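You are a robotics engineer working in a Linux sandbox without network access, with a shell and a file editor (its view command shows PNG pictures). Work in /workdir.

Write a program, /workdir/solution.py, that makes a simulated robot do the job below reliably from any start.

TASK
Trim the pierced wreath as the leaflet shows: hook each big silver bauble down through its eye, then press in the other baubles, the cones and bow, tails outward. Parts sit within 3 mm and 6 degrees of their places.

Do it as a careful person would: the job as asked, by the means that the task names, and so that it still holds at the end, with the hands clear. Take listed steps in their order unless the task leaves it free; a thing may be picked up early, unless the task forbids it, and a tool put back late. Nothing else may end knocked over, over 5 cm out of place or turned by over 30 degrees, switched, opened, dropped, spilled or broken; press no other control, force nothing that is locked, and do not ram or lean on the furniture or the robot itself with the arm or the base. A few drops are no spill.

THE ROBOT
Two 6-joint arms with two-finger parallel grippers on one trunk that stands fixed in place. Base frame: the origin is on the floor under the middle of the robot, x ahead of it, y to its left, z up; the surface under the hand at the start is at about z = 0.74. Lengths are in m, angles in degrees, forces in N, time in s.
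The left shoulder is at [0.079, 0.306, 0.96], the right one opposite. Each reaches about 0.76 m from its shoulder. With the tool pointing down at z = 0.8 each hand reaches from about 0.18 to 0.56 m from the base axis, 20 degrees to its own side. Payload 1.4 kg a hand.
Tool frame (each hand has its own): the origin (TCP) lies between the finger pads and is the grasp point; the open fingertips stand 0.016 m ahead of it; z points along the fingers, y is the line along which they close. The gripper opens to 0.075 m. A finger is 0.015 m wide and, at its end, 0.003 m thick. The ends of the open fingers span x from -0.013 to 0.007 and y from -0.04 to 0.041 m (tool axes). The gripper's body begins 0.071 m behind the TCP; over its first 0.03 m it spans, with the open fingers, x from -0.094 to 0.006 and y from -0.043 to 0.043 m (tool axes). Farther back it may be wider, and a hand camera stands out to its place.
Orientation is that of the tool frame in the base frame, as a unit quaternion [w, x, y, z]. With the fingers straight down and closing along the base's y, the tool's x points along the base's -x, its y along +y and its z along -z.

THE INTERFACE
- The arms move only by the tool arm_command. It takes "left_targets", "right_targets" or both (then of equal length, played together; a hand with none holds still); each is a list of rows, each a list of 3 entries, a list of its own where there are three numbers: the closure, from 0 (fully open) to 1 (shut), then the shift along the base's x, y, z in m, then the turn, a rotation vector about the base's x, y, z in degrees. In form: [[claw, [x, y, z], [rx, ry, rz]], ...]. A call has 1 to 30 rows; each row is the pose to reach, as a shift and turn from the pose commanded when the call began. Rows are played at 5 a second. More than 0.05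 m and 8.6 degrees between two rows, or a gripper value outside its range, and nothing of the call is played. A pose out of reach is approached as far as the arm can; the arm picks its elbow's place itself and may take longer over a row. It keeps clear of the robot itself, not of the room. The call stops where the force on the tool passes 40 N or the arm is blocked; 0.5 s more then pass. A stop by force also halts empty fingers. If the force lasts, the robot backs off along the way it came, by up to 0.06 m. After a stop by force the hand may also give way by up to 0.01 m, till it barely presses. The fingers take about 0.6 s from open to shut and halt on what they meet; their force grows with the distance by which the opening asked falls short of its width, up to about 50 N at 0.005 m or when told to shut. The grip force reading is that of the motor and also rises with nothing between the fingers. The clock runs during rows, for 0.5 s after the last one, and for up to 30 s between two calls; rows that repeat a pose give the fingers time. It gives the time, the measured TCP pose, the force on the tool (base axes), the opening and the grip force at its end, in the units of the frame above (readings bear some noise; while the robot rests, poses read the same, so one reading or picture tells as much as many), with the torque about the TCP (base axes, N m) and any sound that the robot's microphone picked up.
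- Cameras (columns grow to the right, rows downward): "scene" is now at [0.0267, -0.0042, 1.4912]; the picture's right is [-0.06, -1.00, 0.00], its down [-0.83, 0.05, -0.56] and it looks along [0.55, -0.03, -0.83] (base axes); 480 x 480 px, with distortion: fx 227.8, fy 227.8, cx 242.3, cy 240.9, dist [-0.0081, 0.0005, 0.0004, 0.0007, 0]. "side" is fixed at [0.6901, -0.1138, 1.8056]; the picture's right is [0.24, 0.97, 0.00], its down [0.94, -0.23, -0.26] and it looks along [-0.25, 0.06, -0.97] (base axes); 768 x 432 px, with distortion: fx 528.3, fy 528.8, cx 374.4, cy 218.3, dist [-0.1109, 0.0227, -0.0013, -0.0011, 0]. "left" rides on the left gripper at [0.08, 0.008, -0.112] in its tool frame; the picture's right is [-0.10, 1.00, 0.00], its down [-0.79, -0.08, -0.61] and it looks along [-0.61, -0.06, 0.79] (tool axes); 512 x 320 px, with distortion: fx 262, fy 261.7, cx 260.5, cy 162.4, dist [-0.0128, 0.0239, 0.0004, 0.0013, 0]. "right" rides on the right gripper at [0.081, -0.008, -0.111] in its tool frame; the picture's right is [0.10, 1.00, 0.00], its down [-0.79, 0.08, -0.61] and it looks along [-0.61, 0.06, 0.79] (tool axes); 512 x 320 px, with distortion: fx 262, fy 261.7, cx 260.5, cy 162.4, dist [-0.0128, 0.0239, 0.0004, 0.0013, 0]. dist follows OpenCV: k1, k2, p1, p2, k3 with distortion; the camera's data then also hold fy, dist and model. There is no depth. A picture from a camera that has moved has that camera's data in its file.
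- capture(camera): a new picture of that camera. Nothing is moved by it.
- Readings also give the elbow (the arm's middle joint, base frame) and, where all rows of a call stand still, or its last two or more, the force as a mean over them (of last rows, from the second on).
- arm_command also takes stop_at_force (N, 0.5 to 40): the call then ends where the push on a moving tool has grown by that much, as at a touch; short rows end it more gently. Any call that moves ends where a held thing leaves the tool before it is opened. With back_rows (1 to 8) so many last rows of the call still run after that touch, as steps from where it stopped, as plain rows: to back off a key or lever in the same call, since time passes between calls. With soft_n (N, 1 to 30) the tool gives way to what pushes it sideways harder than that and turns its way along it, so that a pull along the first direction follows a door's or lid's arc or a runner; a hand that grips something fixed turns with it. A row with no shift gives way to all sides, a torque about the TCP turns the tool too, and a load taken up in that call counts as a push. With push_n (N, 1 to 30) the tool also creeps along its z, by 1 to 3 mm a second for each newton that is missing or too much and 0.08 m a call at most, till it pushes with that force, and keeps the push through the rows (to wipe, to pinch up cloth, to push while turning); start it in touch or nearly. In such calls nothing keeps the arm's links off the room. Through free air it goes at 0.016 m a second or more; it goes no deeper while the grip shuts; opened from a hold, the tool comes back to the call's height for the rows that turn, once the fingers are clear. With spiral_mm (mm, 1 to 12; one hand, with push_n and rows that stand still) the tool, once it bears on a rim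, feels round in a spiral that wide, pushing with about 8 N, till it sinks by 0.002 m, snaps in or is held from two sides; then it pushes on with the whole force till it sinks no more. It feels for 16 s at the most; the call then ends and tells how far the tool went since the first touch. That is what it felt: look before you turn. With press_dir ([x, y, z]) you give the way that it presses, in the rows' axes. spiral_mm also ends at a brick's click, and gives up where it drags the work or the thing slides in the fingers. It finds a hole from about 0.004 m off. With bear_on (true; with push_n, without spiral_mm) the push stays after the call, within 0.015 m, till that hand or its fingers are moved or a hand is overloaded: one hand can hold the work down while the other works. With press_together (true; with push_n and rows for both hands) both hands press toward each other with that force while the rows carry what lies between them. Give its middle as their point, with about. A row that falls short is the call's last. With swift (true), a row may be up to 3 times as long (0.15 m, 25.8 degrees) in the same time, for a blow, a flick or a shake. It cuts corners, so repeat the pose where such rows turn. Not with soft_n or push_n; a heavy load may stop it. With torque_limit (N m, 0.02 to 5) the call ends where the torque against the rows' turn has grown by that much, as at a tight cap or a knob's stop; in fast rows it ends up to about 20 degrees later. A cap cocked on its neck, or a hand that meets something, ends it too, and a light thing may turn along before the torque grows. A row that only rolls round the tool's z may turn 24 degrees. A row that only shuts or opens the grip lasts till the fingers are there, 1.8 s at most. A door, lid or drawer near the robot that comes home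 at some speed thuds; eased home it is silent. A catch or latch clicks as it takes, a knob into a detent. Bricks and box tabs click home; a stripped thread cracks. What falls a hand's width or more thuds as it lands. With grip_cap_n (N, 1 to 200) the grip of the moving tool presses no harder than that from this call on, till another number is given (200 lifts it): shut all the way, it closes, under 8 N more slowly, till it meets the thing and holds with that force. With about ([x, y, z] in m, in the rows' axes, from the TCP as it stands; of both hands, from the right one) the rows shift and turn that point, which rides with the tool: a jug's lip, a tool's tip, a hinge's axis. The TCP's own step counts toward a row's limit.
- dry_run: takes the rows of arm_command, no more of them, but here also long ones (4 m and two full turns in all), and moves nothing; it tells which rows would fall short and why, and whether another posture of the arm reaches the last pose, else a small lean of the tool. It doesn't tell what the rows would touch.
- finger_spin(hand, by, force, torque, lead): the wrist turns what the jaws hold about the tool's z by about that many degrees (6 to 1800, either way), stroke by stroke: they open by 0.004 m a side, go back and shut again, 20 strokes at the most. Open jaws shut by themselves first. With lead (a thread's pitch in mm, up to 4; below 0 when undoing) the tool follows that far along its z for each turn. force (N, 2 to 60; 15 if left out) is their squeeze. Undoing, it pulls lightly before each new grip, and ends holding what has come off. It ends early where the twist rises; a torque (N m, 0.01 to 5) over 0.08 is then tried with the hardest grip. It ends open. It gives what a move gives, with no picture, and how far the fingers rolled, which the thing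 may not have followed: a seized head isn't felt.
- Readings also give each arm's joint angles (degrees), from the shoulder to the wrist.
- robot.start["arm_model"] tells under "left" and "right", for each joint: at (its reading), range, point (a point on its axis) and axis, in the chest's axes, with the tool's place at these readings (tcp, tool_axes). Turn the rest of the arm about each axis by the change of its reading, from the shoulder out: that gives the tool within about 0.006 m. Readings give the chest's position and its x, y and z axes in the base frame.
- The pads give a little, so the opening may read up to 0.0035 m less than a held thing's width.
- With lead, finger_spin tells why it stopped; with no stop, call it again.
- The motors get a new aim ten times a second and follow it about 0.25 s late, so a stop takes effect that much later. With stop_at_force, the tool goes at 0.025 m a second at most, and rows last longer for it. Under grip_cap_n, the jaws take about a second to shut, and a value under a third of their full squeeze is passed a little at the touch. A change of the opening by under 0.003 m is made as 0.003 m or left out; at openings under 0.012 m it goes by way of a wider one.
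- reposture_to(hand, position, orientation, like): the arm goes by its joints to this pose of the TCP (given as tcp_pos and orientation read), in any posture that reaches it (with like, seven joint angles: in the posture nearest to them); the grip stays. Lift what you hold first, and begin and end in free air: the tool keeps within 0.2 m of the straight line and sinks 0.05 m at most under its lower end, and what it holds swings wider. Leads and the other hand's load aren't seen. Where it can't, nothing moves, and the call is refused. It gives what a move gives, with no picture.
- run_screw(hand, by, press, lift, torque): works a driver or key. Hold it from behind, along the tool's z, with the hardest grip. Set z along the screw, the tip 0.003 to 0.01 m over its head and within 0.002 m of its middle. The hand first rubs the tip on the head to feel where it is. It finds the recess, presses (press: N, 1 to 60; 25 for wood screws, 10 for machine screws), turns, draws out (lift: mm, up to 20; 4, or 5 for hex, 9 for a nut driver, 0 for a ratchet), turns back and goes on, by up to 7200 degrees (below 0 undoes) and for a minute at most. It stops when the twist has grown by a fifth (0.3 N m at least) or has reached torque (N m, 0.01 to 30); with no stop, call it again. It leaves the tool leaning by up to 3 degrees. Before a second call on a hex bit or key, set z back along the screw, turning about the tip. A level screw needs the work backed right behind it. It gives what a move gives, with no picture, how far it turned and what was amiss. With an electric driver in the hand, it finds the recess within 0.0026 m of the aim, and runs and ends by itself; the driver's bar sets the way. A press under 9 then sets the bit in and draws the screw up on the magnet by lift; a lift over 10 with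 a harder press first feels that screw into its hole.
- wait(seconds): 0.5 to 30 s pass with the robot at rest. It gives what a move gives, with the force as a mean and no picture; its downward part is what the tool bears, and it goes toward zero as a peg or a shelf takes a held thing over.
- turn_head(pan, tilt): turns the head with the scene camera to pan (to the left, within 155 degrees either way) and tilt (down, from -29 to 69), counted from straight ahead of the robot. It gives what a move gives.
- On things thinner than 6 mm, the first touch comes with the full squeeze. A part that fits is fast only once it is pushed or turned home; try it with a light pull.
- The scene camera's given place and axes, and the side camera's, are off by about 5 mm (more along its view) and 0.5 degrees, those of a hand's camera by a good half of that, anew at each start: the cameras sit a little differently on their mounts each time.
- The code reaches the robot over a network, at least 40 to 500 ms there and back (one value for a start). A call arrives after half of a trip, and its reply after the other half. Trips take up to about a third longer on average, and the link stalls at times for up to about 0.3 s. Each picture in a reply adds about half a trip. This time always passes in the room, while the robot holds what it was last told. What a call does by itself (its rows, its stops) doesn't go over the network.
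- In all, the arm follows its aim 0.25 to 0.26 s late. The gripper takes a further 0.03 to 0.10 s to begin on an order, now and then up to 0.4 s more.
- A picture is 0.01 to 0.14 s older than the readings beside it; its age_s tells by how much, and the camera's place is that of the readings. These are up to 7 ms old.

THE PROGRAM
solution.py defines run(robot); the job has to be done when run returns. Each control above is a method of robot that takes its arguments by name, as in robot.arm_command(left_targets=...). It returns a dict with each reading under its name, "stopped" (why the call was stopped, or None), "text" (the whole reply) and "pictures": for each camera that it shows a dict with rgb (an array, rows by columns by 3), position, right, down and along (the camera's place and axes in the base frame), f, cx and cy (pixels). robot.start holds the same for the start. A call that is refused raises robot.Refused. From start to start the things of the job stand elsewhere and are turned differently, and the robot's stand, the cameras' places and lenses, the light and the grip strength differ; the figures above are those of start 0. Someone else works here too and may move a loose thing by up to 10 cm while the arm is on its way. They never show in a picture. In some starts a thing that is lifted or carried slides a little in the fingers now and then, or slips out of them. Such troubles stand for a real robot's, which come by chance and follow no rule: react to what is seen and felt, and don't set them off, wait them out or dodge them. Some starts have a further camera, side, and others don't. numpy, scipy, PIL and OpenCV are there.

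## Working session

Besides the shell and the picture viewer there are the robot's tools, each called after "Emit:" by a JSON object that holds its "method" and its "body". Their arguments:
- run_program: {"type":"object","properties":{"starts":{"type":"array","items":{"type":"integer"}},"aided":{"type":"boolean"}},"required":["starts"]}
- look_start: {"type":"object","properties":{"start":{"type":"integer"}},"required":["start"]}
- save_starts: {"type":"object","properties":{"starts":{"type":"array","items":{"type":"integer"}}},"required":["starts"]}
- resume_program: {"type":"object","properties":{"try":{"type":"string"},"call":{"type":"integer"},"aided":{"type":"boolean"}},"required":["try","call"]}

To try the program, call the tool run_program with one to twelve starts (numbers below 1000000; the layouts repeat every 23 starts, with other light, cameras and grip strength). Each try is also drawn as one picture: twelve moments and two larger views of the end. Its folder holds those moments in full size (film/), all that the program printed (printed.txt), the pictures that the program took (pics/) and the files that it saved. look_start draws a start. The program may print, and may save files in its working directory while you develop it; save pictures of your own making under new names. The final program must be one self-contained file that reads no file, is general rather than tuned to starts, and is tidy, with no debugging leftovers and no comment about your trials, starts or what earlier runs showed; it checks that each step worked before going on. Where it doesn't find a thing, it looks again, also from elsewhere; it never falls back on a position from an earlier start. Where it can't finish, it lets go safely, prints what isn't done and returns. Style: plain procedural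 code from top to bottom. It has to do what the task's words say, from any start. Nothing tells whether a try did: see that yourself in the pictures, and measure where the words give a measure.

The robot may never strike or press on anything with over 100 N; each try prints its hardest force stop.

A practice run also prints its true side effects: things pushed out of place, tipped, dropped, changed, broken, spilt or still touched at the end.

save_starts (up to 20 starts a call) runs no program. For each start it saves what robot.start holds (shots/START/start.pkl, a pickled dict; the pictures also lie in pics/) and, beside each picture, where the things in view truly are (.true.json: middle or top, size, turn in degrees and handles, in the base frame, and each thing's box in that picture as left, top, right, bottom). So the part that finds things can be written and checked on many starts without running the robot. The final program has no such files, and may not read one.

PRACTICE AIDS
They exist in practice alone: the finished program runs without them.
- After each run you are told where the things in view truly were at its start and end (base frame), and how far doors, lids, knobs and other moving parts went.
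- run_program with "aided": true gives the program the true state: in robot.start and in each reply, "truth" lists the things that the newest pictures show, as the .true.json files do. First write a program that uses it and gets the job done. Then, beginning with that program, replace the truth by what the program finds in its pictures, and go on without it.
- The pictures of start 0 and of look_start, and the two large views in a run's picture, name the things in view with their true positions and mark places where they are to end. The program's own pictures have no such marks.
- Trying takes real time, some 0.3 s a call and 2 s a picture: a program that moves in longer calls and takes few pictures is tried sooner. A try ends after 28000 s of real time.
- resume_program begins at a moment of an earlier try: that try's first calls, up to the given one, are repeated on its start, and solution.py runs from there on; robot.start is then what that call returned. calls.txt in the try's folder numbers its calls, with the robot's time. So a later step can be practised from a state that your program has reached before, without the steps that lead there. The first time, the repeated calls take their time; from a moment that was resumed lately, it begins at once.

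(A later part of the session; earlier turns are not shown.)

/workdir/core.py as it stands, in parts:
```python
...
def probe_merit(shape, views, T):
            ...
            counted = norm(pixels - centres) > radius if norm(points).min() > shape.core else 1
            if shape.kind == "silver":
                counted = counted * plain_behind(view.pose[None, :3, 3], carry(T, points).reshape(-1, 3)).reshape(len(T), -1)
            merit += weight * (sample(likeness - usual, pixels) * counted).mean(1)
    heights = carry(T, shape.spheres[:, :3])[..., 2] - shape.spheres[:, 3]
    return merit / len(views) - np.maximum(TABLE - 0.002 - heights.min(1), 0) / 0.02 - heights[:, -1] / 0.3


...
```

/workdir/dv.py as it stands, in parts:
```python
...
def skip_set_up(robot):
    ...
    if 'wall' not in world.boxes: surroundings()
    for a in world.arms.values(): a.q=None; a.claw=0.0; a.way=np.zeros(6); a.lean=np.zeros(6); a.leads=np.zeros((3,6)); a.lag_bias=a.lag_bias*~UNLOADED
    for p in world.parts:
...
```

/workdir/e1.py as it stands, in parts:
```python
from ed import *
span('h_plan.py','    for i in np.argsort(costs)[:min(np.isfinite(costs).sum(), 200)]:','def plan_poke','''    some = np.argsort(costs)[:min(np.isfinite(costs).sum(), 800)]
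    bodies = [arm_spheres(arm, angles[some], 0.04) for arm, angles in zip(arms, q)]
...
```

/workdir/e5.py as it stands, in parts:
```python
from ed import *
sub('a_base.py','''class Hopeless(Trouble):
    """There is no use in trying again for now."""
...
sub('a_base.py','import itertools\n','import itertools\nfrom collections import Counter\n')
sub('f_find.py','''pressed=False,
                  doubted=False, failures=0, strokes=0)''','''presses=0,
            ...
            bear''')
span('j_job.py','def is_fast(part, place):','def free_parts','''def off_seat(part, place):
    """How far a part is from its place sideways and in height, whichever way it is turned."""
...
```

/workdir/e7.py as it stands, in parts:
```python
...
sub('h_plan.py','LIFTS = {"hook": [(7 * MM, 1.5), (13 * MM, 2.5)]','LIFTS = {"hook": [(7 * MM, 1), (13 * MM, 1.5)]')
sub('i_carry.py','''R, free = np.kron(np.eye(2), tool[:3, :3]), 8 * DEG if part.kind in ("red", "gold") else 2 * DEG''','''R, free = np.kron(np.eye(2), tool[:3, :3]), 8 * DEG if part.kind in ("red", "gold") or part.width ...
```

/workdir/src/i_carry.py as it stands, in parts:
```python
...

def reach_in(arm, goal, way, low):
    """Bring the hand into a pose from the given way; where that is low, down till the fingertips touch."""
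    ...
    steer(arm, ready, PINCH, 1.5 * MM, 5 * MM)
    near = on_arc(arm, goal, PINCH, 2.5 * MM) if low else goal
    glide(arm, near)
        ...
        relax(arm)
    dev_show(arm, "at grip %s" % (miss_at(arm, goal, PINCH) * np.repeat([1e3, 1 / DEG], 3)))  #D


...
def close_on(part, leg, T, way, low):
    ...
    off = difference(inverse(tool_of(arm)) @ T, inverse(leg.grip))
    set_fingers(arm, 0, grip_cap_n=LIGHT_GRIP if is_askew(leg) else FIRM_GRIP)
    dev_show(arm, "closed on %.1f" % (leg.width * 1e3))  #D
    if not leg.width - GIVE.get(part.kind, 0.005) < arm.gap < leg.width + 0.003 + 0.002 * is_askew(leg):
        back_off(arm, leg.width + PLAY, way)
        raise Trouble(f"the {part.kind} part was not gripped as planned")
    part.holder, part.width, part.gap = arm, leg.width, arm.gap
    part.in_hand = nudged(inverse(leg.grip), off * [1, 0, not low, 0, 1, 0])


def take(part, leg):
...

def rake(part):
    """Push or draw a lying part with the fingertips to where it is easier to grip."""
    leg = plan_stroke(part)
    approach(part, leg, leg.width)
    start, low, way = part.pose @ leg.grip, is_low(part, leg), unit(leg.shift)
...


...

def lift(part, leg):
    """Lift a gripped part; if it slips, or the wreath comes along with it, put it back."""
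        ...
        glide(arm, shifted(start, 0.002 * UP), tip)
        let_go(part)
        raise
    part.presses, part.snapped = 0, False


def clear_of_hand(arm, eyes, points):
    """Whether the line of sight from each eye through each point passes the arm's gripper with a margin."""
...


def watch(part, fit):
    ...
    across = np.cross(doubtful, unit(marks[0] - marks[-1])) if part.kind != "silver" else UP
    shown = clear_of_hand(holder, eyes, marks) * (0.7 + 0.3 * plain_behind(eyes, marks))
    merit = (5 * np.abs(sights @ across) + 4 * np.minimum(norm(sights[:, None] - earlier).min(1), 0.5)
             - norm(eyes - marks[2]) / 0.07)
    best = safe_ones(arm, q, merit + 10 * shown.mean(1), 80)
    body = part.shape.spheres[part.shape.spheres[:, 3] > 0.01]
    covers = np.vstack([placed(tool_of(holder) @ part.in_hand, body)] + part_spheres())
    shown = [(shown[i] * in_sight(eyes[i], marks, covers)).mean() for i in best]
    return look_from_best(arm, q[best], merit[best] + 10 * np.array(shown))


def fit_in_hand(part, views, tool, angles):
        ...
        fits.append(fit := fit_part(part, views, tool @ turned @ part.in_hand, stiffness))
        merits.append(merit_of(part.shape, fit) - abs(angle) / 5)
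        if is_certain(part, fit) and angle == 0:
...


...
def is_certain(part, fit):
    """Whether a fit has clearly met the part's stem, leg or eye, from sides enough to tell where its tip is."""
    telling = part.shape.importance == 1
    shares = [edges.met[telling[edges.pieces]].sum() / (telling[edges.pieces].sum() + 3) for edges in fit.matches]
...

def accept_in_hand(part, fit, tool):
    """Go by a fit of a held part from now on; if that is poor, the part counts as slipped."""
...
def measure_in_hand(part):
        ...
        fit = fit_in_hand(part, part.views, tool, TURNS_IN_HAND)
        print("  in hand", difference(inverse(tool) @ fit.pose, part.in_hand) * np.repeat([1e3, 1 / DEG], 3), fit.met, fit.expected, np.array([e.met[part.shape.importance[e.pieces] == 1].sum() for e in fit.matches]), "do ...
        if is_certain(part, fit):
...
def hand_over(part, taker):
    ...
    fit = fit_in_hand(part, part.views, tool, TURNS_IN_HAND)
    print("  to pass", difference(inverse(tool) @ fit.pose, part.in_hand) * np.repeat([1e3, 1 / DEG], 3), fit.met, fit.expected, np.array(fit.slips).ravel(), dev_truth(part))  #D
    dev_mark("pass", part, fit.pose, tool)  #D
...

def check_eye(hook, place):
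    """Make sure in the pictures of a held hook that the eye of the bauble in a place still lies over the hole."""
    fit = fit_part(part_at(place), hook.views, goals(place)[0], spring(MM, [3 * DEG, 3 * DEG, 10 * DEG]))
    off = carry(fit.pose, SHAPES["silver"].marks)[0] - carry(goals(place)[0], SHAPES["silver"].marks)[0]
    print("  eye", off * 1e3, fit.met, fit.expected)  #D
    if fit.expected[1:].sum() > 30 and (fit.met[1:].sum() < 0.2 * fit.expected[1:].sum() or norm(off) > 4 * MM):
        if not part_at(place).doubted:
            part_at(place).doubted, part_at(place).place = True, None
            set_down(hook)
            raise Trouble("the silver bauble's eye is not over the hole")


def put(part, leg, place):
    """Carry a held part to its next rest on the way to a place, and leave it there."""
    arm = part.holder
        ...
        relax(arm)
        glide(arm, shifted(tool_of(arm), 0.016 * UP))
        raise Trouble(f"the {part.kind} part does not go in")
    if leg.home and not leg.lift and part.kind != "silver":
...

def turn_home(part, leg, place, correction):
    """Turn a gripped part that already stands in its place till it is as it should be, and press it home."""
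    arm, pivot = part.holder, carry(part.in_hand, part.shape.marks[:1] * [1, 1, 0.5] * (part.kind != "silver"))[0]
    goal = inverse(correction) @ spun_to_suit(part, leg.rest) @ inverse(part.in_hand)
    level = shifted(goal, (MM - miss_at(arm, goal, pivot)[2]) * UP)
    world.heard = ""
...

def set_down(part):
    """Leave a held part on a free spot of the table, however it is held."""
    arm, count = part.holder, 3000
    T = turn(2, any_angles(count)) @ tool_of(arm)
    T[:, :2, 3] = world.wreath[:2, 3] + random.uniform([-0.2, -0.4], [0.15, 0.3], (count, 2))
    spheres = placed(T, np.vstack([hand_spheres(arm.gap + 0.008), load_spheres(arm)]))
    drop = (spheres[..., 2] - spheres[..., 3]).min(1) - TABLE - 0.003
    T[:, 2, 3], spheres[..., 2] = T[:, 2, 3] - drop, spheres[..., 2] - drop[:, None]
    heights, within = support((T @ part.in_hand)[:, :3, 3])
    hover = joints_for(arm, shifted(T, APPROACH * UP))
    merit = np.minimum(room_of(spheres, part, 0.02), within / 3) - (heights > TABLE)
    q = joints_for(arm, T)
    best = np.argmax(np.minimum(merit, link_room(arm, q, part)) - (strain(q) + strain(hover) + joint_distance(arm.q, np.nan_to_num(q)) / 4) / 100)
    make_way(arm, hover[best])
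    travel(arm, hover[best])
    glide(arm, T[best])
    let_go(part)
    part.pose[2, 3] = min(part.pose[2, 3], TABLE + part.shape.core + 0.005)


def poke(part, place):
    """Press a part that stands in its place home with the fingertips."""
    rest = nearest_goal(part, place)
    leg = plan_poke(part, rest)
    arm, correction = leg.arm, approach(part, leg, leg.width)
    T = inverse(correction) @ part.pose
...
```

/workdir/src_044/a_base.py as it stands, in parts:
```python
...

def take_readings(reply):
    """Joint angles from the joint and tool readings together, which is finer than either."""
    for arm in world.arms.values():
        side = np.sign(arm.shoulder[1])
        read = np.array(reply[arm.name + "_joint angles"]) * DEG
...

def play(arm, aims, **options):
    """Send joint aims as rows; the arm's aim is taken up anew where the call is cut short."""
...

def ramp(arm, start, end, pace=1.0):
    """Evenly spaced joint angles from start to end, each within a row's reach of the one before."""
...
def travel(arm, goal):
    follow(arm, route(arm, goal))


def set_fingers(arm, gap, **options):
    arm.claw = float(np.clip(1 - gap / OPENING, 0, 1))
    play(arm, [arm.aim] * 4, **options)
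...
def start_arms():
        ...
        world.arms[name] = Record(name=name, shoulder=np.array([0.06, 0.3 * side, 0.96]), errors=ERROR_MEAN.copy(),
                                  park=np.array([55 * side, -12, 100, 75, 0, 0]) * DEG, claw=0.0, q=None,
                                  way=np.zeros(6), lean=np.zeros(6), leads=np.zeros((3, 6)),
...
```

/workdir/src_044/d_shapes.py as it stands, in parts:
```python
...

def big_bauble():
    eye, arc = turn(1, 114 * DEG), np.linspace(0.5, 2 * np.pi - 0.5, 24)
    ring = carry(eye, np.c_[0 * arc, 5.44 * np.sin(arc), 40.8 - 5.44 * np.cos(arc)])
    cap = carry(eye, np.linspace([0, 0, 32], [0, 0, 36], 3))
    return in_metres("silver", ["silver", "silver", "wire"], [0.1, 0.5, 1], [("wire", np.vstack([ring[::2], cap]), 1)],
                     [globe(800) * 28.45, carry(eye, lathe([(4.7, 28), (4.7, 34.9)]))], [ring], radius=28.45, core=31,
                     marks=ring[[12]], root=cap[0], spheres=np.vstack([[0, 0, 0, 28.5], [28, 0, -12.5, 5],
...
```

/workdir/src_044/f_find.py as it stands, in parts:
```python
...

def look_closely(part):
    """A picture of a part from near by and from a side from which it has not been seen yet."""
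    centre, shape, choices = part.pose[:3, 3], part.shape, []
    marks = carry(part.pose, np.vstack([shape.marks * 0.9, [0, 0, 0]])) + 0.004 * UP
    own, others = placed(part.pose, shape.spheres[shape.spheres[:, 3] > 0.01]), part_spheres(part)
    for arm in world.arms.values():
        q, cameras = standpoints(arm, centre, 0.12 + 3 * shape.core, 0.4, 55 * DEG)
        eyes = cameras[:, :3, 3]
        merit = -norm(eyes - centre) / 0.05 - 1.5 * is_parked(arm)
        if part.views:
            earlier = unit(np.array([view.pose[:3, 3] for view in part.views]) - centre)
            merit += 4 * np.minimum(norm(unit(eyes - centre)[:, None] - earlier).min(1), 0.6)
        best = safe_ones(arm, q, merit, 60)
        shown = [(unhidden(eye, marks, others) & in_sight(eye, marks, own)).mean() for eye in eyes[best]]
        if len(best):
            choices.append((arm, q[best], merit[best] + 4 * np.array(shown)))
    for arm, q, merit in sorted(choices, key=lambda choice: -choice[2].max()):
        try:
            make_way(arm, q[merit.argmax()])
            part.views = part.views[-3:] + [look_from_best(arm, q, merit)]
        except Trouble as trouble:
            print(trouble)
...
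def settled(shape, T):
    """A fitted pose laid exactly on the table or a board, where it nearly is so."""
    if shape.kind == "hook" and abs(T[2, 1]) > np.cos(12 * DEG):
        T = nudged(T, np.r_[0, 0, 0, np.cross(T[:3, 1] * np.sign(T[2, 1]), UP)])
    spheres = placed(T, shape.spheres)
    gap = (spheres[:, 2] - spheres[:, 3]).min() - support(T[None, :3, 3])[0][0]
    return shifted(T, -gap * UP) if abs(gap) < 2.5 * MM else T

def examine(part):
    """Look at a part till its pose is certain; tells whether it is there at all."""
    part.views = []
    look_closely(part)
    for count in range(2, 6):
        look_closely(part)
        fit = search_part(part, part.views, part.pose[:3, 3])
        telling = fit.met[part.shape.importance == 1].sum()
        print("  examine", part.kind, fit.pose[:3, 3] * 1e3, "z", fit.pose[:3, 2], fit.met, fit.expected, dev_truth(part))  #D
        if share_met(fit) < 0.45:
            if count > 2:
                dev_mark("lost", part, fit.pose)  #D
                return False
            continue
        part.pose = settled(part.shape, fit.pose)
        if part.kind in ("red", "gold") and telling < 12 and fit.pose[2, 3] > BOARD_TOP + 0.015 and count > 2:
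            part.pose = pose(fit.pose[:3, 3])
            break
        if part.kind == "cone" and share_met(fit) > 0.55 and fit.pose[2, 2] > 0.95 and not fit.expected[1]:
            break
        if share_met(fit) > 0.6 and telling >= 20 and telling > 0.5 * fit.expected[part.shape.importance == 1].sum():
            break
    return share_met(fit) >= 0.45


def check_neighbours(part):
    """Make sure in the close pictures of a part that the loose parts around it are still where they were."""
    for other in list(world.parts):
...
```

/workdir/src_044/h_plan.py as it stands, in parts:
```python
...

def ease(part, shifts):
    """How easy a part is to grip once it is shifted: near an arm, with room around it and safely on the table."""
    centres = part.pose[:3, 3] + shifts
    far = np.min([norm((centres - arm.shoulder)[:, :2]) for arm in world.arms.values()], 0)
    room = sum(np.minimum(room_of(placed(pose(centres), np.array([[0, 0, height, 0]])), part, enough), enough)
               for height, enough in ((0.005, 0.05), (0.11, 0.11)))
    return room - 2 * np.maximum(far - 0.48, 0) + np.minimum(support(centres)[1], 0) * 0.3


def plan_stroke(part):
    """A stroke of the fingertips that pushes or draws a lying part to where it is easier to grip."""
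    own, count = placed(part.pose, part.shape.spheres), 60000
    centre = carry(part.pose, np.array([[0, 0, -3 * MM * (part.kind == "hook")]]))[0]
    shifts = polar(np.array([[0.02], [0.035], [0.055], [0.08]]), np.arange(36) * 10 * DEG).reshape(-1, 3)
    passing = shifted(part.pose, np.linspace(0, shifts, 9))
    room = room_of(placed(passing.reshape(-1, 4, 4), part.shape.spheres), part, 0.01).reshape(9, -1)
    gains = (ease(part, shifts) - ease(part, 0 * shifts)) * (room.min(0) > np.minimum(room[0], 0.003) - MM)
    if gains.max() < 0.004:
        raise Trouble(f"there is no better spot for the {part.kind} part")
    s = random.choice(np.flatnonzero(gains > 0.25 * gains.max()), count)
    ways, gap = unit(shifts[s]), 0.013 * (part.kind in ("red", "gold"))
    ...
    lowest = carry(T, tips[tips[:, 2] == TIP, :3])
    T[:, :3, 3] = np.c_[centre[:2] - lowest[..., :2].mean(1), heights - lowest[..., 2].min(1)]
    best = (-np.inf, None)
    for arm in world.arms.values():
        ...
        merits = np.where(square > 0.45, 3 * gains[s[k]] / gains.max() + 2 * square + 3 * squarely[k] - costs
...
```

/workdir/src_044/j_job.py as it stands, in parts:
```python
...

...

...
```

```bash
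cd /workdir; cat > e8.py <<'EOF'
from ed import *
# A: aim bookkeeping
span('a_base.py','def play(','def ramp(','''def anchor(reply):
    """After a call that was cut short, command each arm to be where it is, so that its aim is known again."""
    for arm in world.arms.values():
        arm.aim, arm.adrift = arm.q.copy(), True
    for name, arm in world.arms.items():
        try:
            take_readings(world.robot.reposture_to(hand=name, position=reply[name + "_tcp_pos"],
                                                   orientation=reply[name + "_orientation"], like=reply[name + "_joint angles"]))
            arm.adrift = False
        except world.robot.Refused as refusal:
            print(refusal)


def play(arm, aims, **options):
    """Send joint aims as rows."""
    aims = np.clip(aims, np.minimum(LIMITS[0] - 2 * DEG, arm.aim), np.maximum(LIMITS[1] + 2 * DEG, arm.aim))
    for first in range(0, len(aims), 30):
        steps = difference(forward(arm, aims[first:first + 30]), forward(arm, arm.aim))
        rows = [[arm.claw, step[:3].tolist(), (step[3:] / DEG).tolist()] for step in steps]
        try:
            reply = world.robot.arm_command(**{arm.name + "_targets": rows}, **options)
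        except world.robot.Refused as refusal:
            raise Trouble(f"the {arm.name} arm refused a move: {refusal}") from refusal
        arm.aim = aims[first:first + 30][-1]
        take_readings(reply)
        short = [key for key in reply if "out of reach" in key]
        if reply["stopped"] or short:
            anchor(reply)
            raise Trouble(f"the {arm.name} arm stopped: {reply['stopped'] or reply[short[0]]}")


''')
sub('a_base.py','''    follow(arm, route(arm, goal))
''','''    follow(arm, route(arm, goal))
    if arm.adrift:
        anchor(world.robot.wait(seconds=0.5))
        follow(arm, [goal])
''')
sub('a_base.py','claw=0.0, q=None,','claw=0.0, q=None, adrift=False,')
sub('a_base.py','''    for arm in world.arms.values():
        arm.aim, arm.adrift''','''    take_readings(reply)
    for arm in world.arms.values():
        arm.aim, arm.adrift''')
# B: looking and examining
span('f_find.py','def look_closely(','    for arm, q, merit in sorted(choices','''def look_closely(part):
    """A picture of a part from near by, and from a new side from which its stem, legs or eye show well."""
    shape, choices = part.shape, []
    marks = carry(part.pose, np.vstack([np.linspace(shape.root, shape.marks[0], 4), shape.marks[1:]])) + 2 * MM * UP
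    points = np.vstack([marks, part.pose[:3, 3] + 0.004 * UP])
    centre = (points[-1] + marks.mean(0)) / 2
    own, others = placed(part.pose, shape.spheres[shape.spheres[:, 3] > 0.01]), part_spheres(part)
    for arm in world.arms.values():
        q, cameras = standpoints(arm, centre, 0.12 + 2 * shape.core, 0.4, 55 * DEG)
        eyes = cameras[:, :3, 3]
        shown = (sample(arm.view.free, project(arm.view, points, cameras)) > 0.99) * (0.6 + 0.4 * plain_behind(eyes, points))
        shown[:, :-1] *= np.array([in_sight(mark, eyes, own) for mark in marks]).T
        merit = -norm(eyes - centre) / 0.05 - 1.5 * is_parked(arm)
        if part.views:
            earlier = unit(np.array([view.pose[:3, 3] for view in part.views]) - centre)
            merit += 4 * np.minimum(norm(unit(eyes - centre)[:, None] - earlier).min(1), 0.6)
        best = safe_ones(arm, q, merit + 7 * shown.mean(1), 100)
        shown = [(shown[i] * unhidden(eyes[i], points, others)).mean() for i in best]
        if len(best):
            choices.append((arm, q[best], merit[best] + 7 * np.array(shown)))
''')
sub('f_find.py','''    spheres = placed(T, shape.spheres)
    gap =''','''    if shape.kind == "silver":
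        T = max(T, T @ EYE @ turn(2, np.pi) @ inverse(EYE), key=lambda alike: alike[2, 2])
    spheres = placed(T, shape.spheres)
    gap =''')
sub('f_find.py','"""A fitted pose laid exactly on the table or a board, where it nearly is so."""','"""A fitted pose laid exactly on the table or a board, where it nearly is so, and the right way up."""')
span('f_find.py','def examine(','def check_neighbours(','''def examine(part):
    """Look at a part till its pose is certain; tells whether it is there at all."""
    shape, known, part.views = part.shape, part.pose, []
    look_closely(part)
    for count in range(2, 7):
        look_closely(part)
        fit = search_part(part, part.views, part.pose[:3, 3], [known] + [part.pose] * (part.pose is not known))
        proof = proof_of(shape, fit)
        print("  examine", part.kind, fit.pose[:3, 3] * 1e3, "z", fit.pose[:3, 2], fit.met, fit.expected, "proof %.0f" % proof, dev_truth(part))  #D
        if share_met(fit) < 0.45:
            if count > 2:
                dev_mark("lost", part, fit.pose)  #D
                return False
            continue
        foreseen = norm(carry(fit.pose, shape.marks[:1]) - carry(part.pose, shape.marks[:1]))[0] < 6 * MM
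        part.pose = settled(shape, fit.pose)
        if part.kind in ("red", "gold") and proof < 8 and fit.pose[2, 3] > BOARD_TOP + 0.015 and count > 2:
            part.pose = pose(fit.pose[:3, 3])
            break
        if part.kind == "cone" and share_met(fit) > 0.55 and fit.pose[2, 2] > 0.95 and not fit.expected[1]:
            break
        if share_met(fit) > 0.6 and proof > (9 if foreseen else 18) and fit.met[1:].sum() > 0.5 * fit.expected[1:].sum():
            break
    return share_met(fit) >= 0.45


''')
sub('d_shapes.py','''def big_bauble():
    eye, arc = turn(1, 114 * DEG), np.linspace(0.5, 2 * np.pi - 0.5, 24)
    ring = carry(eye,''','''EYE = turn(1, 114 * DEG)


def big_bauble():
    arc = np.linspace(0.5, 2 * np.pi - 0.5, 24)
    ring = carry(EYE,''')
sub('d_shapes.py','cap = carry(eye,','cap = carry(EYE,')
sub('d_shapes.py','carry(eye, lathe','carry(EYE, lathe')
sub('i_carry.py','merit_of(part.shape, fit) - abs(angle) / 5','merit_of(part.shape, fit) - abs(angle) / 4')
span('i_carry.py','''    telling = part.shape.importance == 1''','def accept_in_hand','''    return proof_of(part.shape, fit) > 9 and np.linalg.eigvalsh(tip_doubt(part, fit))[1] < (1.1 * MM) ** 2


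''')
sub('i_carry.py','''fit.expected, np.array([e.met[part.shape.importance[e.pieces] == 1].sum() for e in fit.matches]), "doubt"''','''fit.expected, "proof %.0f" % proof_of(part.shape, fit), "doubt"''')
sub('i_carry.py','''fit.expected, np.array(fit.slips).ravel(),''','''fit.expected, "proof %.0f" % proof_of(part.shape, fit),''')
sub('i_carry.py','''    shown = clear_of_hand(holder, eyes, marks) * (0.7 + 0.3 * plain_behind(eyes, marks))
''','''    shown = clear_of_hand(holder, eyes, marks) * (0.5 + 0.5 * plain_behind(eyes, marks))
    body = placed(tool_of(holder) @ part.in_hand, part.shape.spheres[part.shape.spheres[:, 3] > 0.01])
    shown *= np.array([in_sight(mark, eyes, body) for mark in marks]).T
''')
sub('i_carry.py','''    body = part.shape.spheres[part.shape.spheres[:, 3] > 0.01]
    covers = np.vstack([placed(tool_of(holder) @ part.in_hand, body)] + part_spheres())
''','''    covers = np.vstack([body] + part_spheres())
''')
# G
span('i_carry.py','def check_eye(','def put(','''def check_eye(hook, place):
    """Make sure in the pictures of a held hook that the eye of the bauble in a place still lies over the hole."""
    bauble, home = part_at(place), goals(place)[0]
    fit = fit_part(bauble, hook.views, home, spring(MM, [3 * DEG, 3 * DEG, 10 * DEG]))
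    off, proof = carry(fit.pose, bauble.shape.marks)[0] - carry(home, bauble.shape.marks)[0], proof_of(bauble.shape, fit)
    print("  eye", off * 1e3, fit.met, fit.expected, "proof %.0f" % proof)  #D
    gone = fit.met[0] < 0.4 * fit.expected[0] - 10 or proof < -14
    if (gone or proof > 9 and norm(off[:2]) > 3.5 * MM) and not bauble.doubted:
        bauble.doubted, bauble.place = True, None
        set_down(hook)
        raise Trouble("the silver bauble's eye is not over the hole")


''')
EOF
python3 e8.py; grep -n "def sub\|def span" -A8 ed.py | head -30
```

```text
1:def sub(f,a,b):
2-    f='/workdir/src/'+f; s=open(f).read(); assert s.count(a)==1,(f,a,s.count(a)); open(f,'w').write(s.replace(a,b))
3:def span(f,a,b,new):
4-    f='/workdir/src/'+f; s=open(f).read(); i=s.index(a); j=s.index(b,i+1) if b else len(s); open(f,'w').write(s[:i]+new+s[j:])
```

```bash
cd /workdir; cat > e8.py <<'EOF'
from ed import *
sub('a_base.py','''def anchor(reply):''','def anchor():')
sub('a_base.py','''    take_readings(reply)
    for arm in world.arms.values():
        arm.aim, arm.adrift''','''    take_readings(reply := world.robot.wait(seconds=0.5))
    for arm in world.arms.values():
        arm.aim, arm.adrift''')
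sub('a_base.py','            anchor(reply)','            anchor()')
sub('a_base.py','anchor(world.robot.wait(seconds=0.5))','anchor()')
span('i_carry.py','    near = on_arc(arm, goal, PINCH, 2.5 * MM) if low','    dev_show(arm, "at grip','''    if low:
        touch_down(arm, goal)
    else:
        glide(arm, goal)
        steer(arm, goal, PINCH, MM, 2 * MM)
''')
sub('i_carry.py','def reach_in(','''def touch_down(arm, goal):
    """Lower the fingertips onto what lies under the pose goal; if they slide there, do it again and allow for that."""
    aimed = goal
    for attempts_left in (2, 1, 0):
        near = on_arc(arm, aimed, PINCH, 2.5 * MM)
        glide(arm, near)
        steer(arm, near, PINCH, MM, 2 * MM)
        sink(arm, aimed, PINCH)
        bear(arm, -3 * UP, PINCH)
        bear(arm, -getattr(world, "keep", 0) * UP, PINCH)
        slide = miss_at(arm, goal, PINCH)[:3] * [1, 1, 0]
        if norm(slide) < 2 * MM or not attempts_left:
            return
        print("  slid", slide * 1e3)  #D
        glide(arm, shifted(tool_of(arm), 4 * MM * UP))
        aimed = shifted(aimed, slide / 2)


def reach_in(''')
span('i_carry.py','    set_fingers(arm, 0, grip_cap_n=LIGHT_GRIP if','    part.holder, part.width, part.gap =','''    try:
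        set_fingers(arm, 0, grip_cap_n=LIGHT_GRIP if is_askew(leg) else FIRM_GRIP)
        dev_show(arm, "closed on %.1f" % (leg.width * 1e3))  #D
        if not leg.width - GIVE.get(part.kind, 0.005) < arm.gap < leg.width + 0.003 + 0.002 * is_askew(leg):
            raise Trouble(f"the {part.kind} part was not gripped as planned")
    except Trouble:
        back_off(arm, leg.width + PLAY, way)
        raise
''')
sub('i_carry.py','''def rake(part):
    """Push or draw a lying part with the fingertips to where it is easier to grip."""
    leg = plan_stroke(part)
''','''def rake(part, leg):
    """Push or draw a lying part with the fingertips to where it is easier to grip."""
''')
span('i_carry.py','def lift(','def clear_of_hand(','''def is_inserted(part):
    """Whether the stem or leg of a held part is in a hole of the wreath."""
    return part.kind != "silver" and depth_of(part, tool_of(part.holder) @ part.in_hand) > 3 * MM


def draw_out(part):
    """Draw a held part straight up from the wreath; if that comes along, put it back and let go."""
    arm, inserted = part.holder, is_inserted(part)
    start, tip = tool_of(arm), carry(part.in_hand, part.shape.marks[:1])[0]
    glide(arm, shifted(start, (depth_of(part, start @ part.in_hand) + 0.01) * UP), tip, 0.003)
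    if inserted:
        world.wreath_sure = False
        try:
            register(look(arm))
        except WreathLost:
            glide(arm, start, tip)
            let_go(part)
            raise


def lift(part, leg):
    """Lift a gripped part; if it slips, put it back."""
    arm, standing = part.holder, part.kind != "silver" and part.pose[2, 2] > np.cos(15 * DEG)
    start, tip = tool_of(arm), carry(part.in_hand, part.shape.marks[:1])[0] if standing else PINCH
    if standing:
        set_upright(part)
    upright = tool_of(arm)
    if is_inserted(part):
        draw_out(part)
    try:
        glide(arm, shifted(upright, 0.04 * way_up(upright)), tip, 0.004 if standing else 0.007)
        if is_askew(leg):
            set_fingers(arm, 0, grip_cap_n=FIRM_GRIP)
            part.gap, part.in_hand = max(arm.gap, part.width - 0.002), inverse(leg.squared)
        check_grip(part)
    except Trouble:
        glide(arm, shifted(start, 0.002 * UP), tip)
        let_go(part)
        raise
    part.presses, part.snapped = 0, False


''')
sub('i_carry.py','''        glide(arm, shifted(tool_of(arm), 0.016 * UP))
''','''        draw_out(part)
''')
sub('i_carry.py','''def turn_home(part, leg, place, correction):''','''def turn_home(part, place, correction):''')
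sub('i_carry.py','''    goal = inverse(correction) @ spun_to_suit(part, leg.rest) @ inverse(part.in_hand)
''','''    rest = nearest_goal(part, place)
    goal = inverse(correction) @ rest @ inverse(part.in_hand)
''')
sub('i_carry.py','''    let_go(part)
    part.pose = leg.rest
''','''    let_go(part)
    part.pose = rest
''')
span('i_carry.py','def set_down(','def poke(','''def set_down(part):
    """Leave a held part on a free spot of the table, however it is held; a ball inside the ring, where it cannot roll off."""
    if is_inserted(part):
        return let_go(part)
    arm, count = part.holder, 2000
    T = np.concatenate([turn(2, any_angles(count)) @ tool_of(arm), downward(count, 40 * DEG)])
    inside = np.arange(2 * count) % 4 < 1
    T[:, :2, 3] = world.wreath[:2, 3] + random.uniform([-0.2, -0.4], [0.15, 0.3], (2 * count, 2)) * (1 - 0.9 * inside[:, None])
    spheres = placed(T, np.vstack([hand_spheres(arm.gap + 0.008), load_spheres(arm)]))
    drop = (spheres[..., 2] - spheres[..., 3]).min(1) - TABLE - 0.003
    T[:, 2, 3], spheres[..., 2] = T[:, 2, 3] - drop, spheres[..., 2] - drop[:, None]
    centres = (T @ part.in_hand)[:, :3, 3]
    heights, within = support(centres)
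    q, hover = joints_for(arm, T), joints_for(arm, shifted(T, APPROACH * UP))
    room = np.min([room_of(spheres, part, 0.02), within / 3, link_room(arm, q, part)], 0) - (heights > TABLE)
    effort = strain(q) + strain(hover) + joint_distance(arm.q, np.nan_to_num(q)) / 4 - inside * (part.shape.radius > 0)
    best = np.argmax(np.minimum(room, 0.02) - 10 * np.maximum(0.004 - room, 0) - 0.5 * centres[:, 2] - effort / 100)
    make_way(arm, hover[best])
    travel(arm, hover[best])
    glide(arm, T[best])
    let_go(part)
    part.pose[2, 3] = min(part.pose[2, 3], TABLE + part.shape.core + 0.005)


''')
sub('j_job.py','(5 if is_fast(part, place) else 3) * DEG','(5 if is_fast(part, place) or world.steps[place] > 5 else 4) * DEG')
span('j_job.py','def find_way(','def fill(','''def find_way(part, ends):
    """The next leg toward one of the poses ends, or None; the grips are drawn by chance, so a second search may find one."""
    return plan(part, ends) or plan(part, ends)


def go_on_with_held(part, place):
    if leg := not has_slipped(part) and not is_inserted(part) and find_way(part, goals(place)):
        put(part, leg, place)
    else:
        set_down(part)


def drive_home(part, place):
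    """Press on a part that stands in its place, or grip it there to turn and press it."""
    rest = nearest_goal(part, place)
    if part.kind != "silver" and abs(difference(part.pose, rest)[5]) < 3.5 * DEG and (part.failures + part.presses) % 3 < 2:
        return poke(part, place)
    leg = find_way(part, rest[None])
    if not leg or not leg.home:
        raise Trouble(f"there is no room to grip the {part.kind} part in its place")
    turn_home(part, place, take(part, leg))


def advance(place):
    """Take the next step toward filling a place."""
    part = world.current = choose_part(place)
    if part.holder:
        return go_on_with_held(part, place)
    if not examine(part) or not is_new(part):
        forget(part)
        adopt_parts(part.views, 2)
        raise Trouble(f"the {part.kind} part is not where it was")
    off = difference(part.pose, nearest_goal(part, place))
    print("  off", off * np.repeat([1e3, 1 / DEG], 3), stands_in(part, place), is_fast(part, place))  #D
    dev_mark("seen", part, part.pose)  #D
    if is_home(part, place):
        part.place = place
        return
    if part is not choose_part(place) and not any(part is free for free in free_parts(place)):
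        return
    started = part.kind != "silver" and stands_in(part, place) and part.presses < 4 and norm(off[3:]) < 40 * DEG
    if started or is_fast(part, place):
        return drive_home(part, place)
    check_neighbours(part)
    leg = find_way(part, goals(place))
    if is_lying(part) and part.strokes < 7 and (leg is None or part.failures > 2 + 2 * part.strokes):
        part.strokes += 1
        if stroke := plan_stroke(part):
            return rake(part, stroke)
    if leg is None:
        raise Trouble(f"there is no way to bring the {part.kind} part to its place")
    take(part, leg)
    lift(part, leg)
    put(part, leg, place)


''')
sub('j_job.py','if part is not choose_part(place) and not any(','if not any(')
span('h_plan.py','def ease(','def plan_stroke(','''def ease(part, shifts):
    """How easy a part is to grip once it is shifted: near an arm, with room for the hand and safely on the table."""
    rests = shifted(part.pose, shifts)
    centres, grips, least = rests[:, :3, 3], useful_grips(part, rests), np.full(len(rests), 4.0)
    for some in np.array_split(np.arange(len(rests)), 6):
        a, r, g, costs = reachable(part, rests[some], grips.firsts)
        tried = random.uniform(size=len(r)) * np.bincount(r)[r] < 25
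        for i, arm in enumerate(world.arms.values()):
            if (own := tried & (a == i)).any():
                further = crowding(arm, part, rests[some[r[own]]], grips.firsts[g[own]], grips.widths[g[own]], PLAY + 0 * g[own])
                np.minimum.at(least, some[r[own]], costs[own] + further)
    far = np.min([norm((centres - arm.shoulder)[:, :2]) for arm in world.arms.values()], 0)
    room = sum(np.minimum(room_of(placed(pose(centres), np.array([[0, 0, height, 0]])), part, enough), enough)
               for height, enough in ((0.005, 0.05), (0.11, 0.11)))
    return room - 0.04 * least - 2 * np.maximum(far - 0.48, 0) + np.minimum(support(centres)[1], 0) * 0.3


''')
sub('h_plan.py','''    gains = (ease(part, shifts) - ease(part, 0 * shifts)) * (room.min(0) > np.minimum(room[0], 0.003) - MM)
    if gains.max() < 0.004:
        raise Trouble(f"there is no better spot for the {part.kind} part")
''','''    eases = ease(part, np.vstack([np.zeros(3), shifts]))
    gains = (eases[1:] - eases[0]) * (room.min(0) > np.minimum(room[0], 0.003) - MM)
    if gains.max() < 0.004:
        return None
''')
sub('h_plan.py','''    if best[1] is None:
        raise Trouble(f"there is no way to move the {part.kind} part")
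''','')
sub('h_plan.py','to where it is easier to grip."""\n    own, count','to where it is easier to grip, or None."""\n    own, count')
EOF
python3 e8.py; python3 build.py; python3 lint.py core; sed -i 's/a.q=None; a.claw=0.0;/a.q=None; a.claw=0.0; a.adrift=False;/; s/a.lean=getattr(a,.lean.,np.zeros(6));/a.adrift=getattr(a,"adrift",False); &/' dv.py; grep -n adrift dv.py | cut -c1-120; cat t18.py | head -40; python3 lg.py 043_start4 420 560 s
```

```text
unused ['run', 'say']
34:    for a in world.arms.values(): a.adrift=getattr(a,"adrift",False); a.lean=getattr(a,'lean',np.zeros(6)); a.leads=g
108:    for a in world.arms.values(): a.q=None; a.claw=0.0; a.adrift=False; a.way=np.zeros(6); a.lean=np.zeros(6); a.lea
from dv import *
rec.restore(C,f'runs/016_start10/ck.pkl')
O=pickle.load(open('v/layouts2.pkl','rb'))
def layout(s,upto):
    L,world.wreath,world.boxes,E=O[s]; world.floor=TABLE; [setattr(world.arms[n],"errors",e) for n,e in E.items()]; world.parts=[new_part(*x) for x in L]
    for place,(kind,ang) in enumerate(PLACES[:upto]):
        p=[p for p in world.parts if p.kind==kind and p.place is None][0]; p.place=place; p.pose=goals(place)[0]
if __name__=='__main__':
  for s in (10,0,3):
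    layout(s,3); p=[p for p in world.parts if p.kind=='hook'][0]
    R=stations(p); G,W=sample_grips(p.shape); G=G[W>.015]; W=W[W>.015]
    ang=np.arctan2(-G[:,2,2],np.abs(G[:,1,2]))/DEG   # tilt toward the legs when lying
    cam=np.sign(-G[:,2,0]*0+G[:,2,0])  # camera on the bead's side
    for name,sel in (('up',R[:,2,2]>.9),('lying table',(R[:,2,2]<.1)&(R[:,2,3]<.76)),('lying board',(R[:,2,2]<.1)&(R[:,2,3]>.76))):
        Q=R[sel][:120]
        for arm in world.arms.values():
            r,g=np.indices((len(Q),len(G))).reshape(2,-1); T=Q[r]@G[g]; ok=(T[:,2,2]<-.3)&np.isfinite(strain(joints_for(arm,T))); r,g=r[ok],g[ok]
            c=crowding(arm,p,Q[r],G[g],W[g],np.full(len(g),PLAY)); f=np.isfinite(c)
            for sg in (1,-1):
                m=cam[g]==sg
                print(s,name,len(Q),arm.name,sg,'reach',np.histogram(ang[g][m],np.arange(20,75,5))[0],'free',np.histogram(ang[g][m&f],np.arange(20,75,5))[0])
S 5 n 422 t 851
 plan cost 0 edges 67604 legs
 no plan at start 0 at goal 23329
 plan cost 0 edges 64376 legs
 no plan at start 0 at goal 23565
there is no better spot for the hook part
S 5 n 429 t 868
 plan cost 0 edges 70594 legs
 no plan at start 0 at goal 23318
 plan cost 0 edges 67519 legs
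 no plan at start 0 at goal 23598
there is no better spot for the hook part
S 5 n 439 t 889
 plan cost 0 edges 59714 legs
 no plan at start 0 at goal 23694
 plan cost 0 edges 66371 legs
 no plan at start 0 at goal 23549
there is no better spot for the hook part
S 5 n 449 t 913
 plan cost 0 edges 65917 legs
 no plan at start 0 at goal 23992
 plan cost 0 edges 65550 legs
 no plan at start 0 at goal 24481
there is no way to bring the hook part to its place
S 5 n 454 t 926
 plan cost 0 edges 66925 legs
 no plan at start 0 at goal 23960
 plan cost 0 edges 65138 legs
 no plan at start 0 at goal 23442
there is no way to bring the hook part to its place
S 5 n 459 t 942
 plan cost 0 edges 62551 legs
 no plan at start 0 at goal 23201
 plan cost 0 edges 65210 legs
 no plan at start 0 at goal 23277
there is no way to bring the hook part to its place
S 5 n 464 t 956
 plan cost 0 edges 65928 legs
 no plan at start 0 at goal 23847
 plan cost 0 edges 63756 legs
 no plan at start 0 at goal 22921
there is no way to bring the hook part to its place
S 5 n 471 t 977
 plan cost 0 edges 63796 legs
 no plan at start 0 at goal 23705
 plan cost 0 edges 66375 legs
 no plan at start 0 at goal 23063
there is no way to bring the hook part to its place
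S 5 n 485 t 1010
 plan cost 0 edges 65564 legs
 no plan at start 0 at goal 23331
 plan cost 0 edges 64800 legs
 no plan at start 0 at goal 23067
there is no way to bring the hook part to its place
S 5 n 490 t 1024
 plan cost 0 edges 63512 legs
 no plan at start 0 at goal 23032
 plan cost 0 edges 66304 legs
 no plan at start 0 at goal 23041
there is no way to bring the hook part to its place
S 5 n 495 t 1037
 plan cost 0 edges 68583 legs
 no plan at start 0 at goal 23548
 plan cost 0 edges 65762 legs
 no plan at start 0 at goal 23177
there is no way to bring the hook part to its place
S 5 n 503 t 1059
 plan cost 0 edges 68676 legs
 no plan at start 0 at goal 23513
 plan cost 0 edges 65870 legs
 no plan at start 0 at goal 24667
there is no way to bring the hook part to its place
S 5 n 512 t 1083
 plan cost 0 edges 63750 legs
 no plan at start 0 at goal 24198
 plan cost 0 edges 65122 legs
 no plan at start 0 at goal 24209
there is no way to bring the hook part to its place
S 5 n 518 t 1098
Not done: the hook part at 102 degrees on the wreath.
Not done: the red part at 55 degrees on the wreath.
Not done: the red part at -56 degrees on the wreath.
Not done: the red part at -124 degrees on the wreath.
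Not done: the gold part at 12 degrees on the wreath.
Not done: the gold part at 168 degrees on the wreath.
Not done: the gold part at 124 degrees on the wreath.
Not done: the cone part at 34 degrees on the wreath.
Not done: the cone part at 145 degrees on the wreath.
Not done: the bow part at -90 degrees on the wreath.
VERDICT [(0,silver,[1.0,1.0,0],115,90),(1,silver,[-0.0,-0.0,0],115,89),(2,silver,[0.0,0.0,0],113,92),(3,hook,[-0.0,0.0,0],0,-125),(4,hook,[-1.0,0.0,0],0,-127),(5,hook,[-107.0,111.0,0],0,-127),(6,red,[
```

```bash
cd /workdir; cat > t61.py <<'EOF'
import os,time; import dv; from dv import *
def topmap(parts=(),name='v/a.png',box=((.1,.72),(-.55,.55)),k=900):
    (x0,x1),(y0,y1)=box; im=np.full((int((x1-x0)*k),int((y1-y0)*k),3),235,np.uint8)
    px=lambda p:(int((y1-p[1])*k),int((x1-p[0])*k))
    for n,(T,h) in [('trunk',TRUNK),*world.boxes.items()]:
        c=carry(T,np.array(list(itertools.product((-1,1),repeat=3)))*h); cv2.polylines(im,[cv2.convexHull(np.array([px(p) for p in c]))],True,(90,90,90),1)
    for r in (.0735,.1535): cv2.circle(im,px(world.wreath[:3,3]),int(r*k),(0,150,0),1)
    for p in world.parts:
        for s in placed(p.pose,p.shape.spheres): cv2.circle(im,px(s),max(1,int(s[3]*k)),(0,0,255) if any(p is q for q in parts) else (200,100,0),1)
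    for a in world.arms.values(): cv2.circle(im,px(a.shoulder),5,(0,0,0),-1)
    if name: cv2.imwrite(name,im)
    return im
if __name__=='__main__':
    rec.restore(C,'runs/043_start4/ck_429.pkl'); p=world.current; print(p.pose[:3,3],p.pose[:3,2])
    topmap([p])
    for k in range(5):
        t0=time.time(); s=plan_stroke(p); print('%.1fs'%(time.time()-t0))
        if not s: break
        p.pose=shifted(p.pose,s.shift)
        if plan(p,goals(5)): break
EOF
python3 t61.py | cut -c1-200
```

```text
[0.25 0.34 0.74] [ 0.72 -0.7  -0.  ]
1.6s
```

View /workdir/v/a.png

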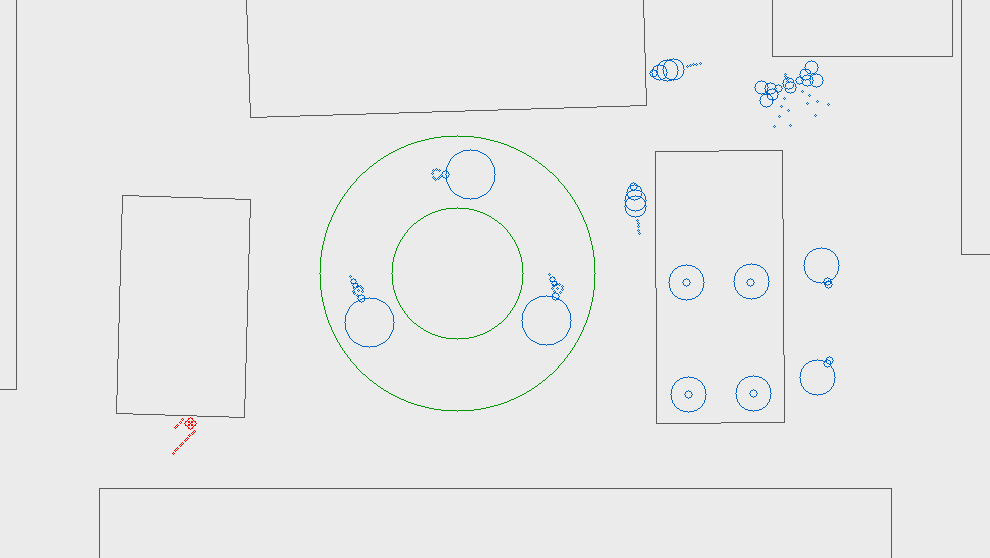

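```bash
cd /workdir; cat > t62.py <<'EOF'
from t61 import *
rec.restore(C,'runs/043_start4/ck_429.pkl'); part=world.current
shifts = polar(np.array([[0.02], [0.035], [0.055], [0.08]]), np.arange(36) * 10 * DEG).reshape(-1, 3)
passing = shifted(part.pose, np.linspace(0, shifts, 9))
room = room_of(placed(passing.reshape(-1, 4, 4), part.shape.spheres), part, 0.01).reshape(9, -1)
e=ease(part,np.vstack([np.zeros(3),shifts]))
print(room[0,0]); print(np.round((e[1:]-e[0]).reshape(4,36)*1e3).astype(int)); print((room.min(0) > np.minimum(room[0], 0.003) - MM).reshape(4,36)*1)
print([round(norm(world.wreath[:2,3]-[.18,0])*1e3)])
EOF
python3 t62.py | cut -c1-200
```

```text
0.001291241758484444
[[ -6  -6  -5  -3  -1   0   0   1   1   0  -1  -2  -3  -4  -5  -5  46  51  54  52  -6  -5  -5  -4  -4  -3  -2  -1  -1  -1   0   0  -2  -4  -5  -6]
 [-13 -13 -13 -13 -12  -8  -3   1   1   0  -2  -4  -6  96 103  90  71  43 -11  43  72  89 103  76  -6  -5  -3  -1  -1  -1  -4  -9 -13 -13 -13 -13]
 [-13 -13 -13 -15 -14 -13 -12  -3   2  -1  -3  55 102 -11 -15 -22 -26 -29 -30 -29 -26 -21 -14  38  99  -7  -4  -2  -2  -3  -7 -13 -13 -13 -13 -13]
 [-13 -13 -13 -14 -13 -13  -7  -2  97  94 114 102 -13 -28 -40 -50 -57 -61 -63 -61 -56 -49 -38 -26  50 106 114  75  24  22  15   6  -4 -13 -13 -13]]
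[[0 0 0 0 0 0 0 0 0 1 1 1 1 1 1 1 1 1 1 1 1 1 1 1 1 1 1 1 0 0 0 0 0 0 0 0]
 [0 0 0 0 0 0 0 0 0 1 1 1 1 1 1 1 1 1 1 1 1 1 1 1 1 1 1 1 0 0 0 0 0 0 0 0]
 [0 0 0 0 0 0 0 0 0 1 1 1 1 1 1 1 1 1 1 1 1 1 1 1 1 1 1 0 0 0 0 0 0 0 0 0]
 [0 0 0 0 0 0 0 0 0 1 1 1 1 1 1 1 1 1 1 1 1 1 1 1 1 1 1 0 0 0 0 0 0 0 0 0]]
[240]
```

```bash
cd /workdir; cat > e8.py <<'EOF'
from ed import *
sub('h_plan.py','''    T[:, :3, 3] = np.c_[centre[:2] - lowest[..., :2].mean(1), heights - lowest[..., 2].min(1)]
''','''    aside = random.uniform(-7, 7, count) * random.integers(2, size=count) * MM
    T[:, :3, 3] = np.c_[centre[:2] - lowest[..., :2].mean(1), heights - lowest[..., 2].min(1)] + np.cross(ways, UP) * aside[:, None]
''')
sub('h_plan.py','''                          - 12 * norm(shifts[s[k]]), -np.inf)''','''                          - 12 * norm(shifts[s[k]]) - 150 * np.abs(aside[k]), -np.inf)''')
sub('h_plan.py','''        i = merits.argmax()
''','''        i = merits.argmax()
        print("  strokes", arm.name, len(k), (square > 0.45).sum(), np.isfinite(costs).sum(), np.isfinite(merits).sum())  #D
''')
EOF
python3 e8.py; python3 build.py; python3 t61.py | cut -c1-200; cat t42.py
```

```text
[0.25 0.34 0.74] [ 0.72 -0.7  -0.  ]
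  strokes left 700 696 0 0
  strokes right 138 136 0 0
1.6s
from t18 import *
import resource,io
def short(s): return s
for s in map(int,sys.argv[1].split(',')):
    layout(s,0)
    for a in world.arms.values(): a.q=a.park
    for place in range(15):
        kind=PLACES[place][0]; g=goals(place)[0]
        P=[p for p in world.parts if p.kind==kind and p.place is None]
        if not P: continue
        p=min(P,key=lambda p:norm(p.pose[:3,3]-g[:3,3]))
        if kind in sys.argv[2]:
            for k in range(4):
                L=[]; C.print=lambda *a:L.append(' '.join(map(str,a))); t=time.time(); leg=find_way(p,place); x=''
                if leg and leg.taker:
                    p.holder,p.in_hand=leg.arm,inverse(leg.squared)
                    try: q=plan_meeting(p,leg.taker)
                    except Trouble as e: x='NO MEETING'
                    p.holder=None
                import re
                T=re.sub(r"edges \d+ legs|plan cost|[' ]|np.float64",'',L[-1]); cost=float(L[-1].split()[2]) if leg else 99
                if cost>float(sys.argv[3]) or x or len(L)>1: say(s,place,kind,np.round(p.pose[:2,3],2),T,x,'2nd'*(leg is not None and len(L)>1),'%.0fs'%(time.time()-t))
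                if leg: break
                try: L=plan_stroke(p); p.pose=shifted(p.pose,L.shift)
                except Trouble as t: say(s,place,'FAILED',t); break
        p.place=place; p.pose=g
```

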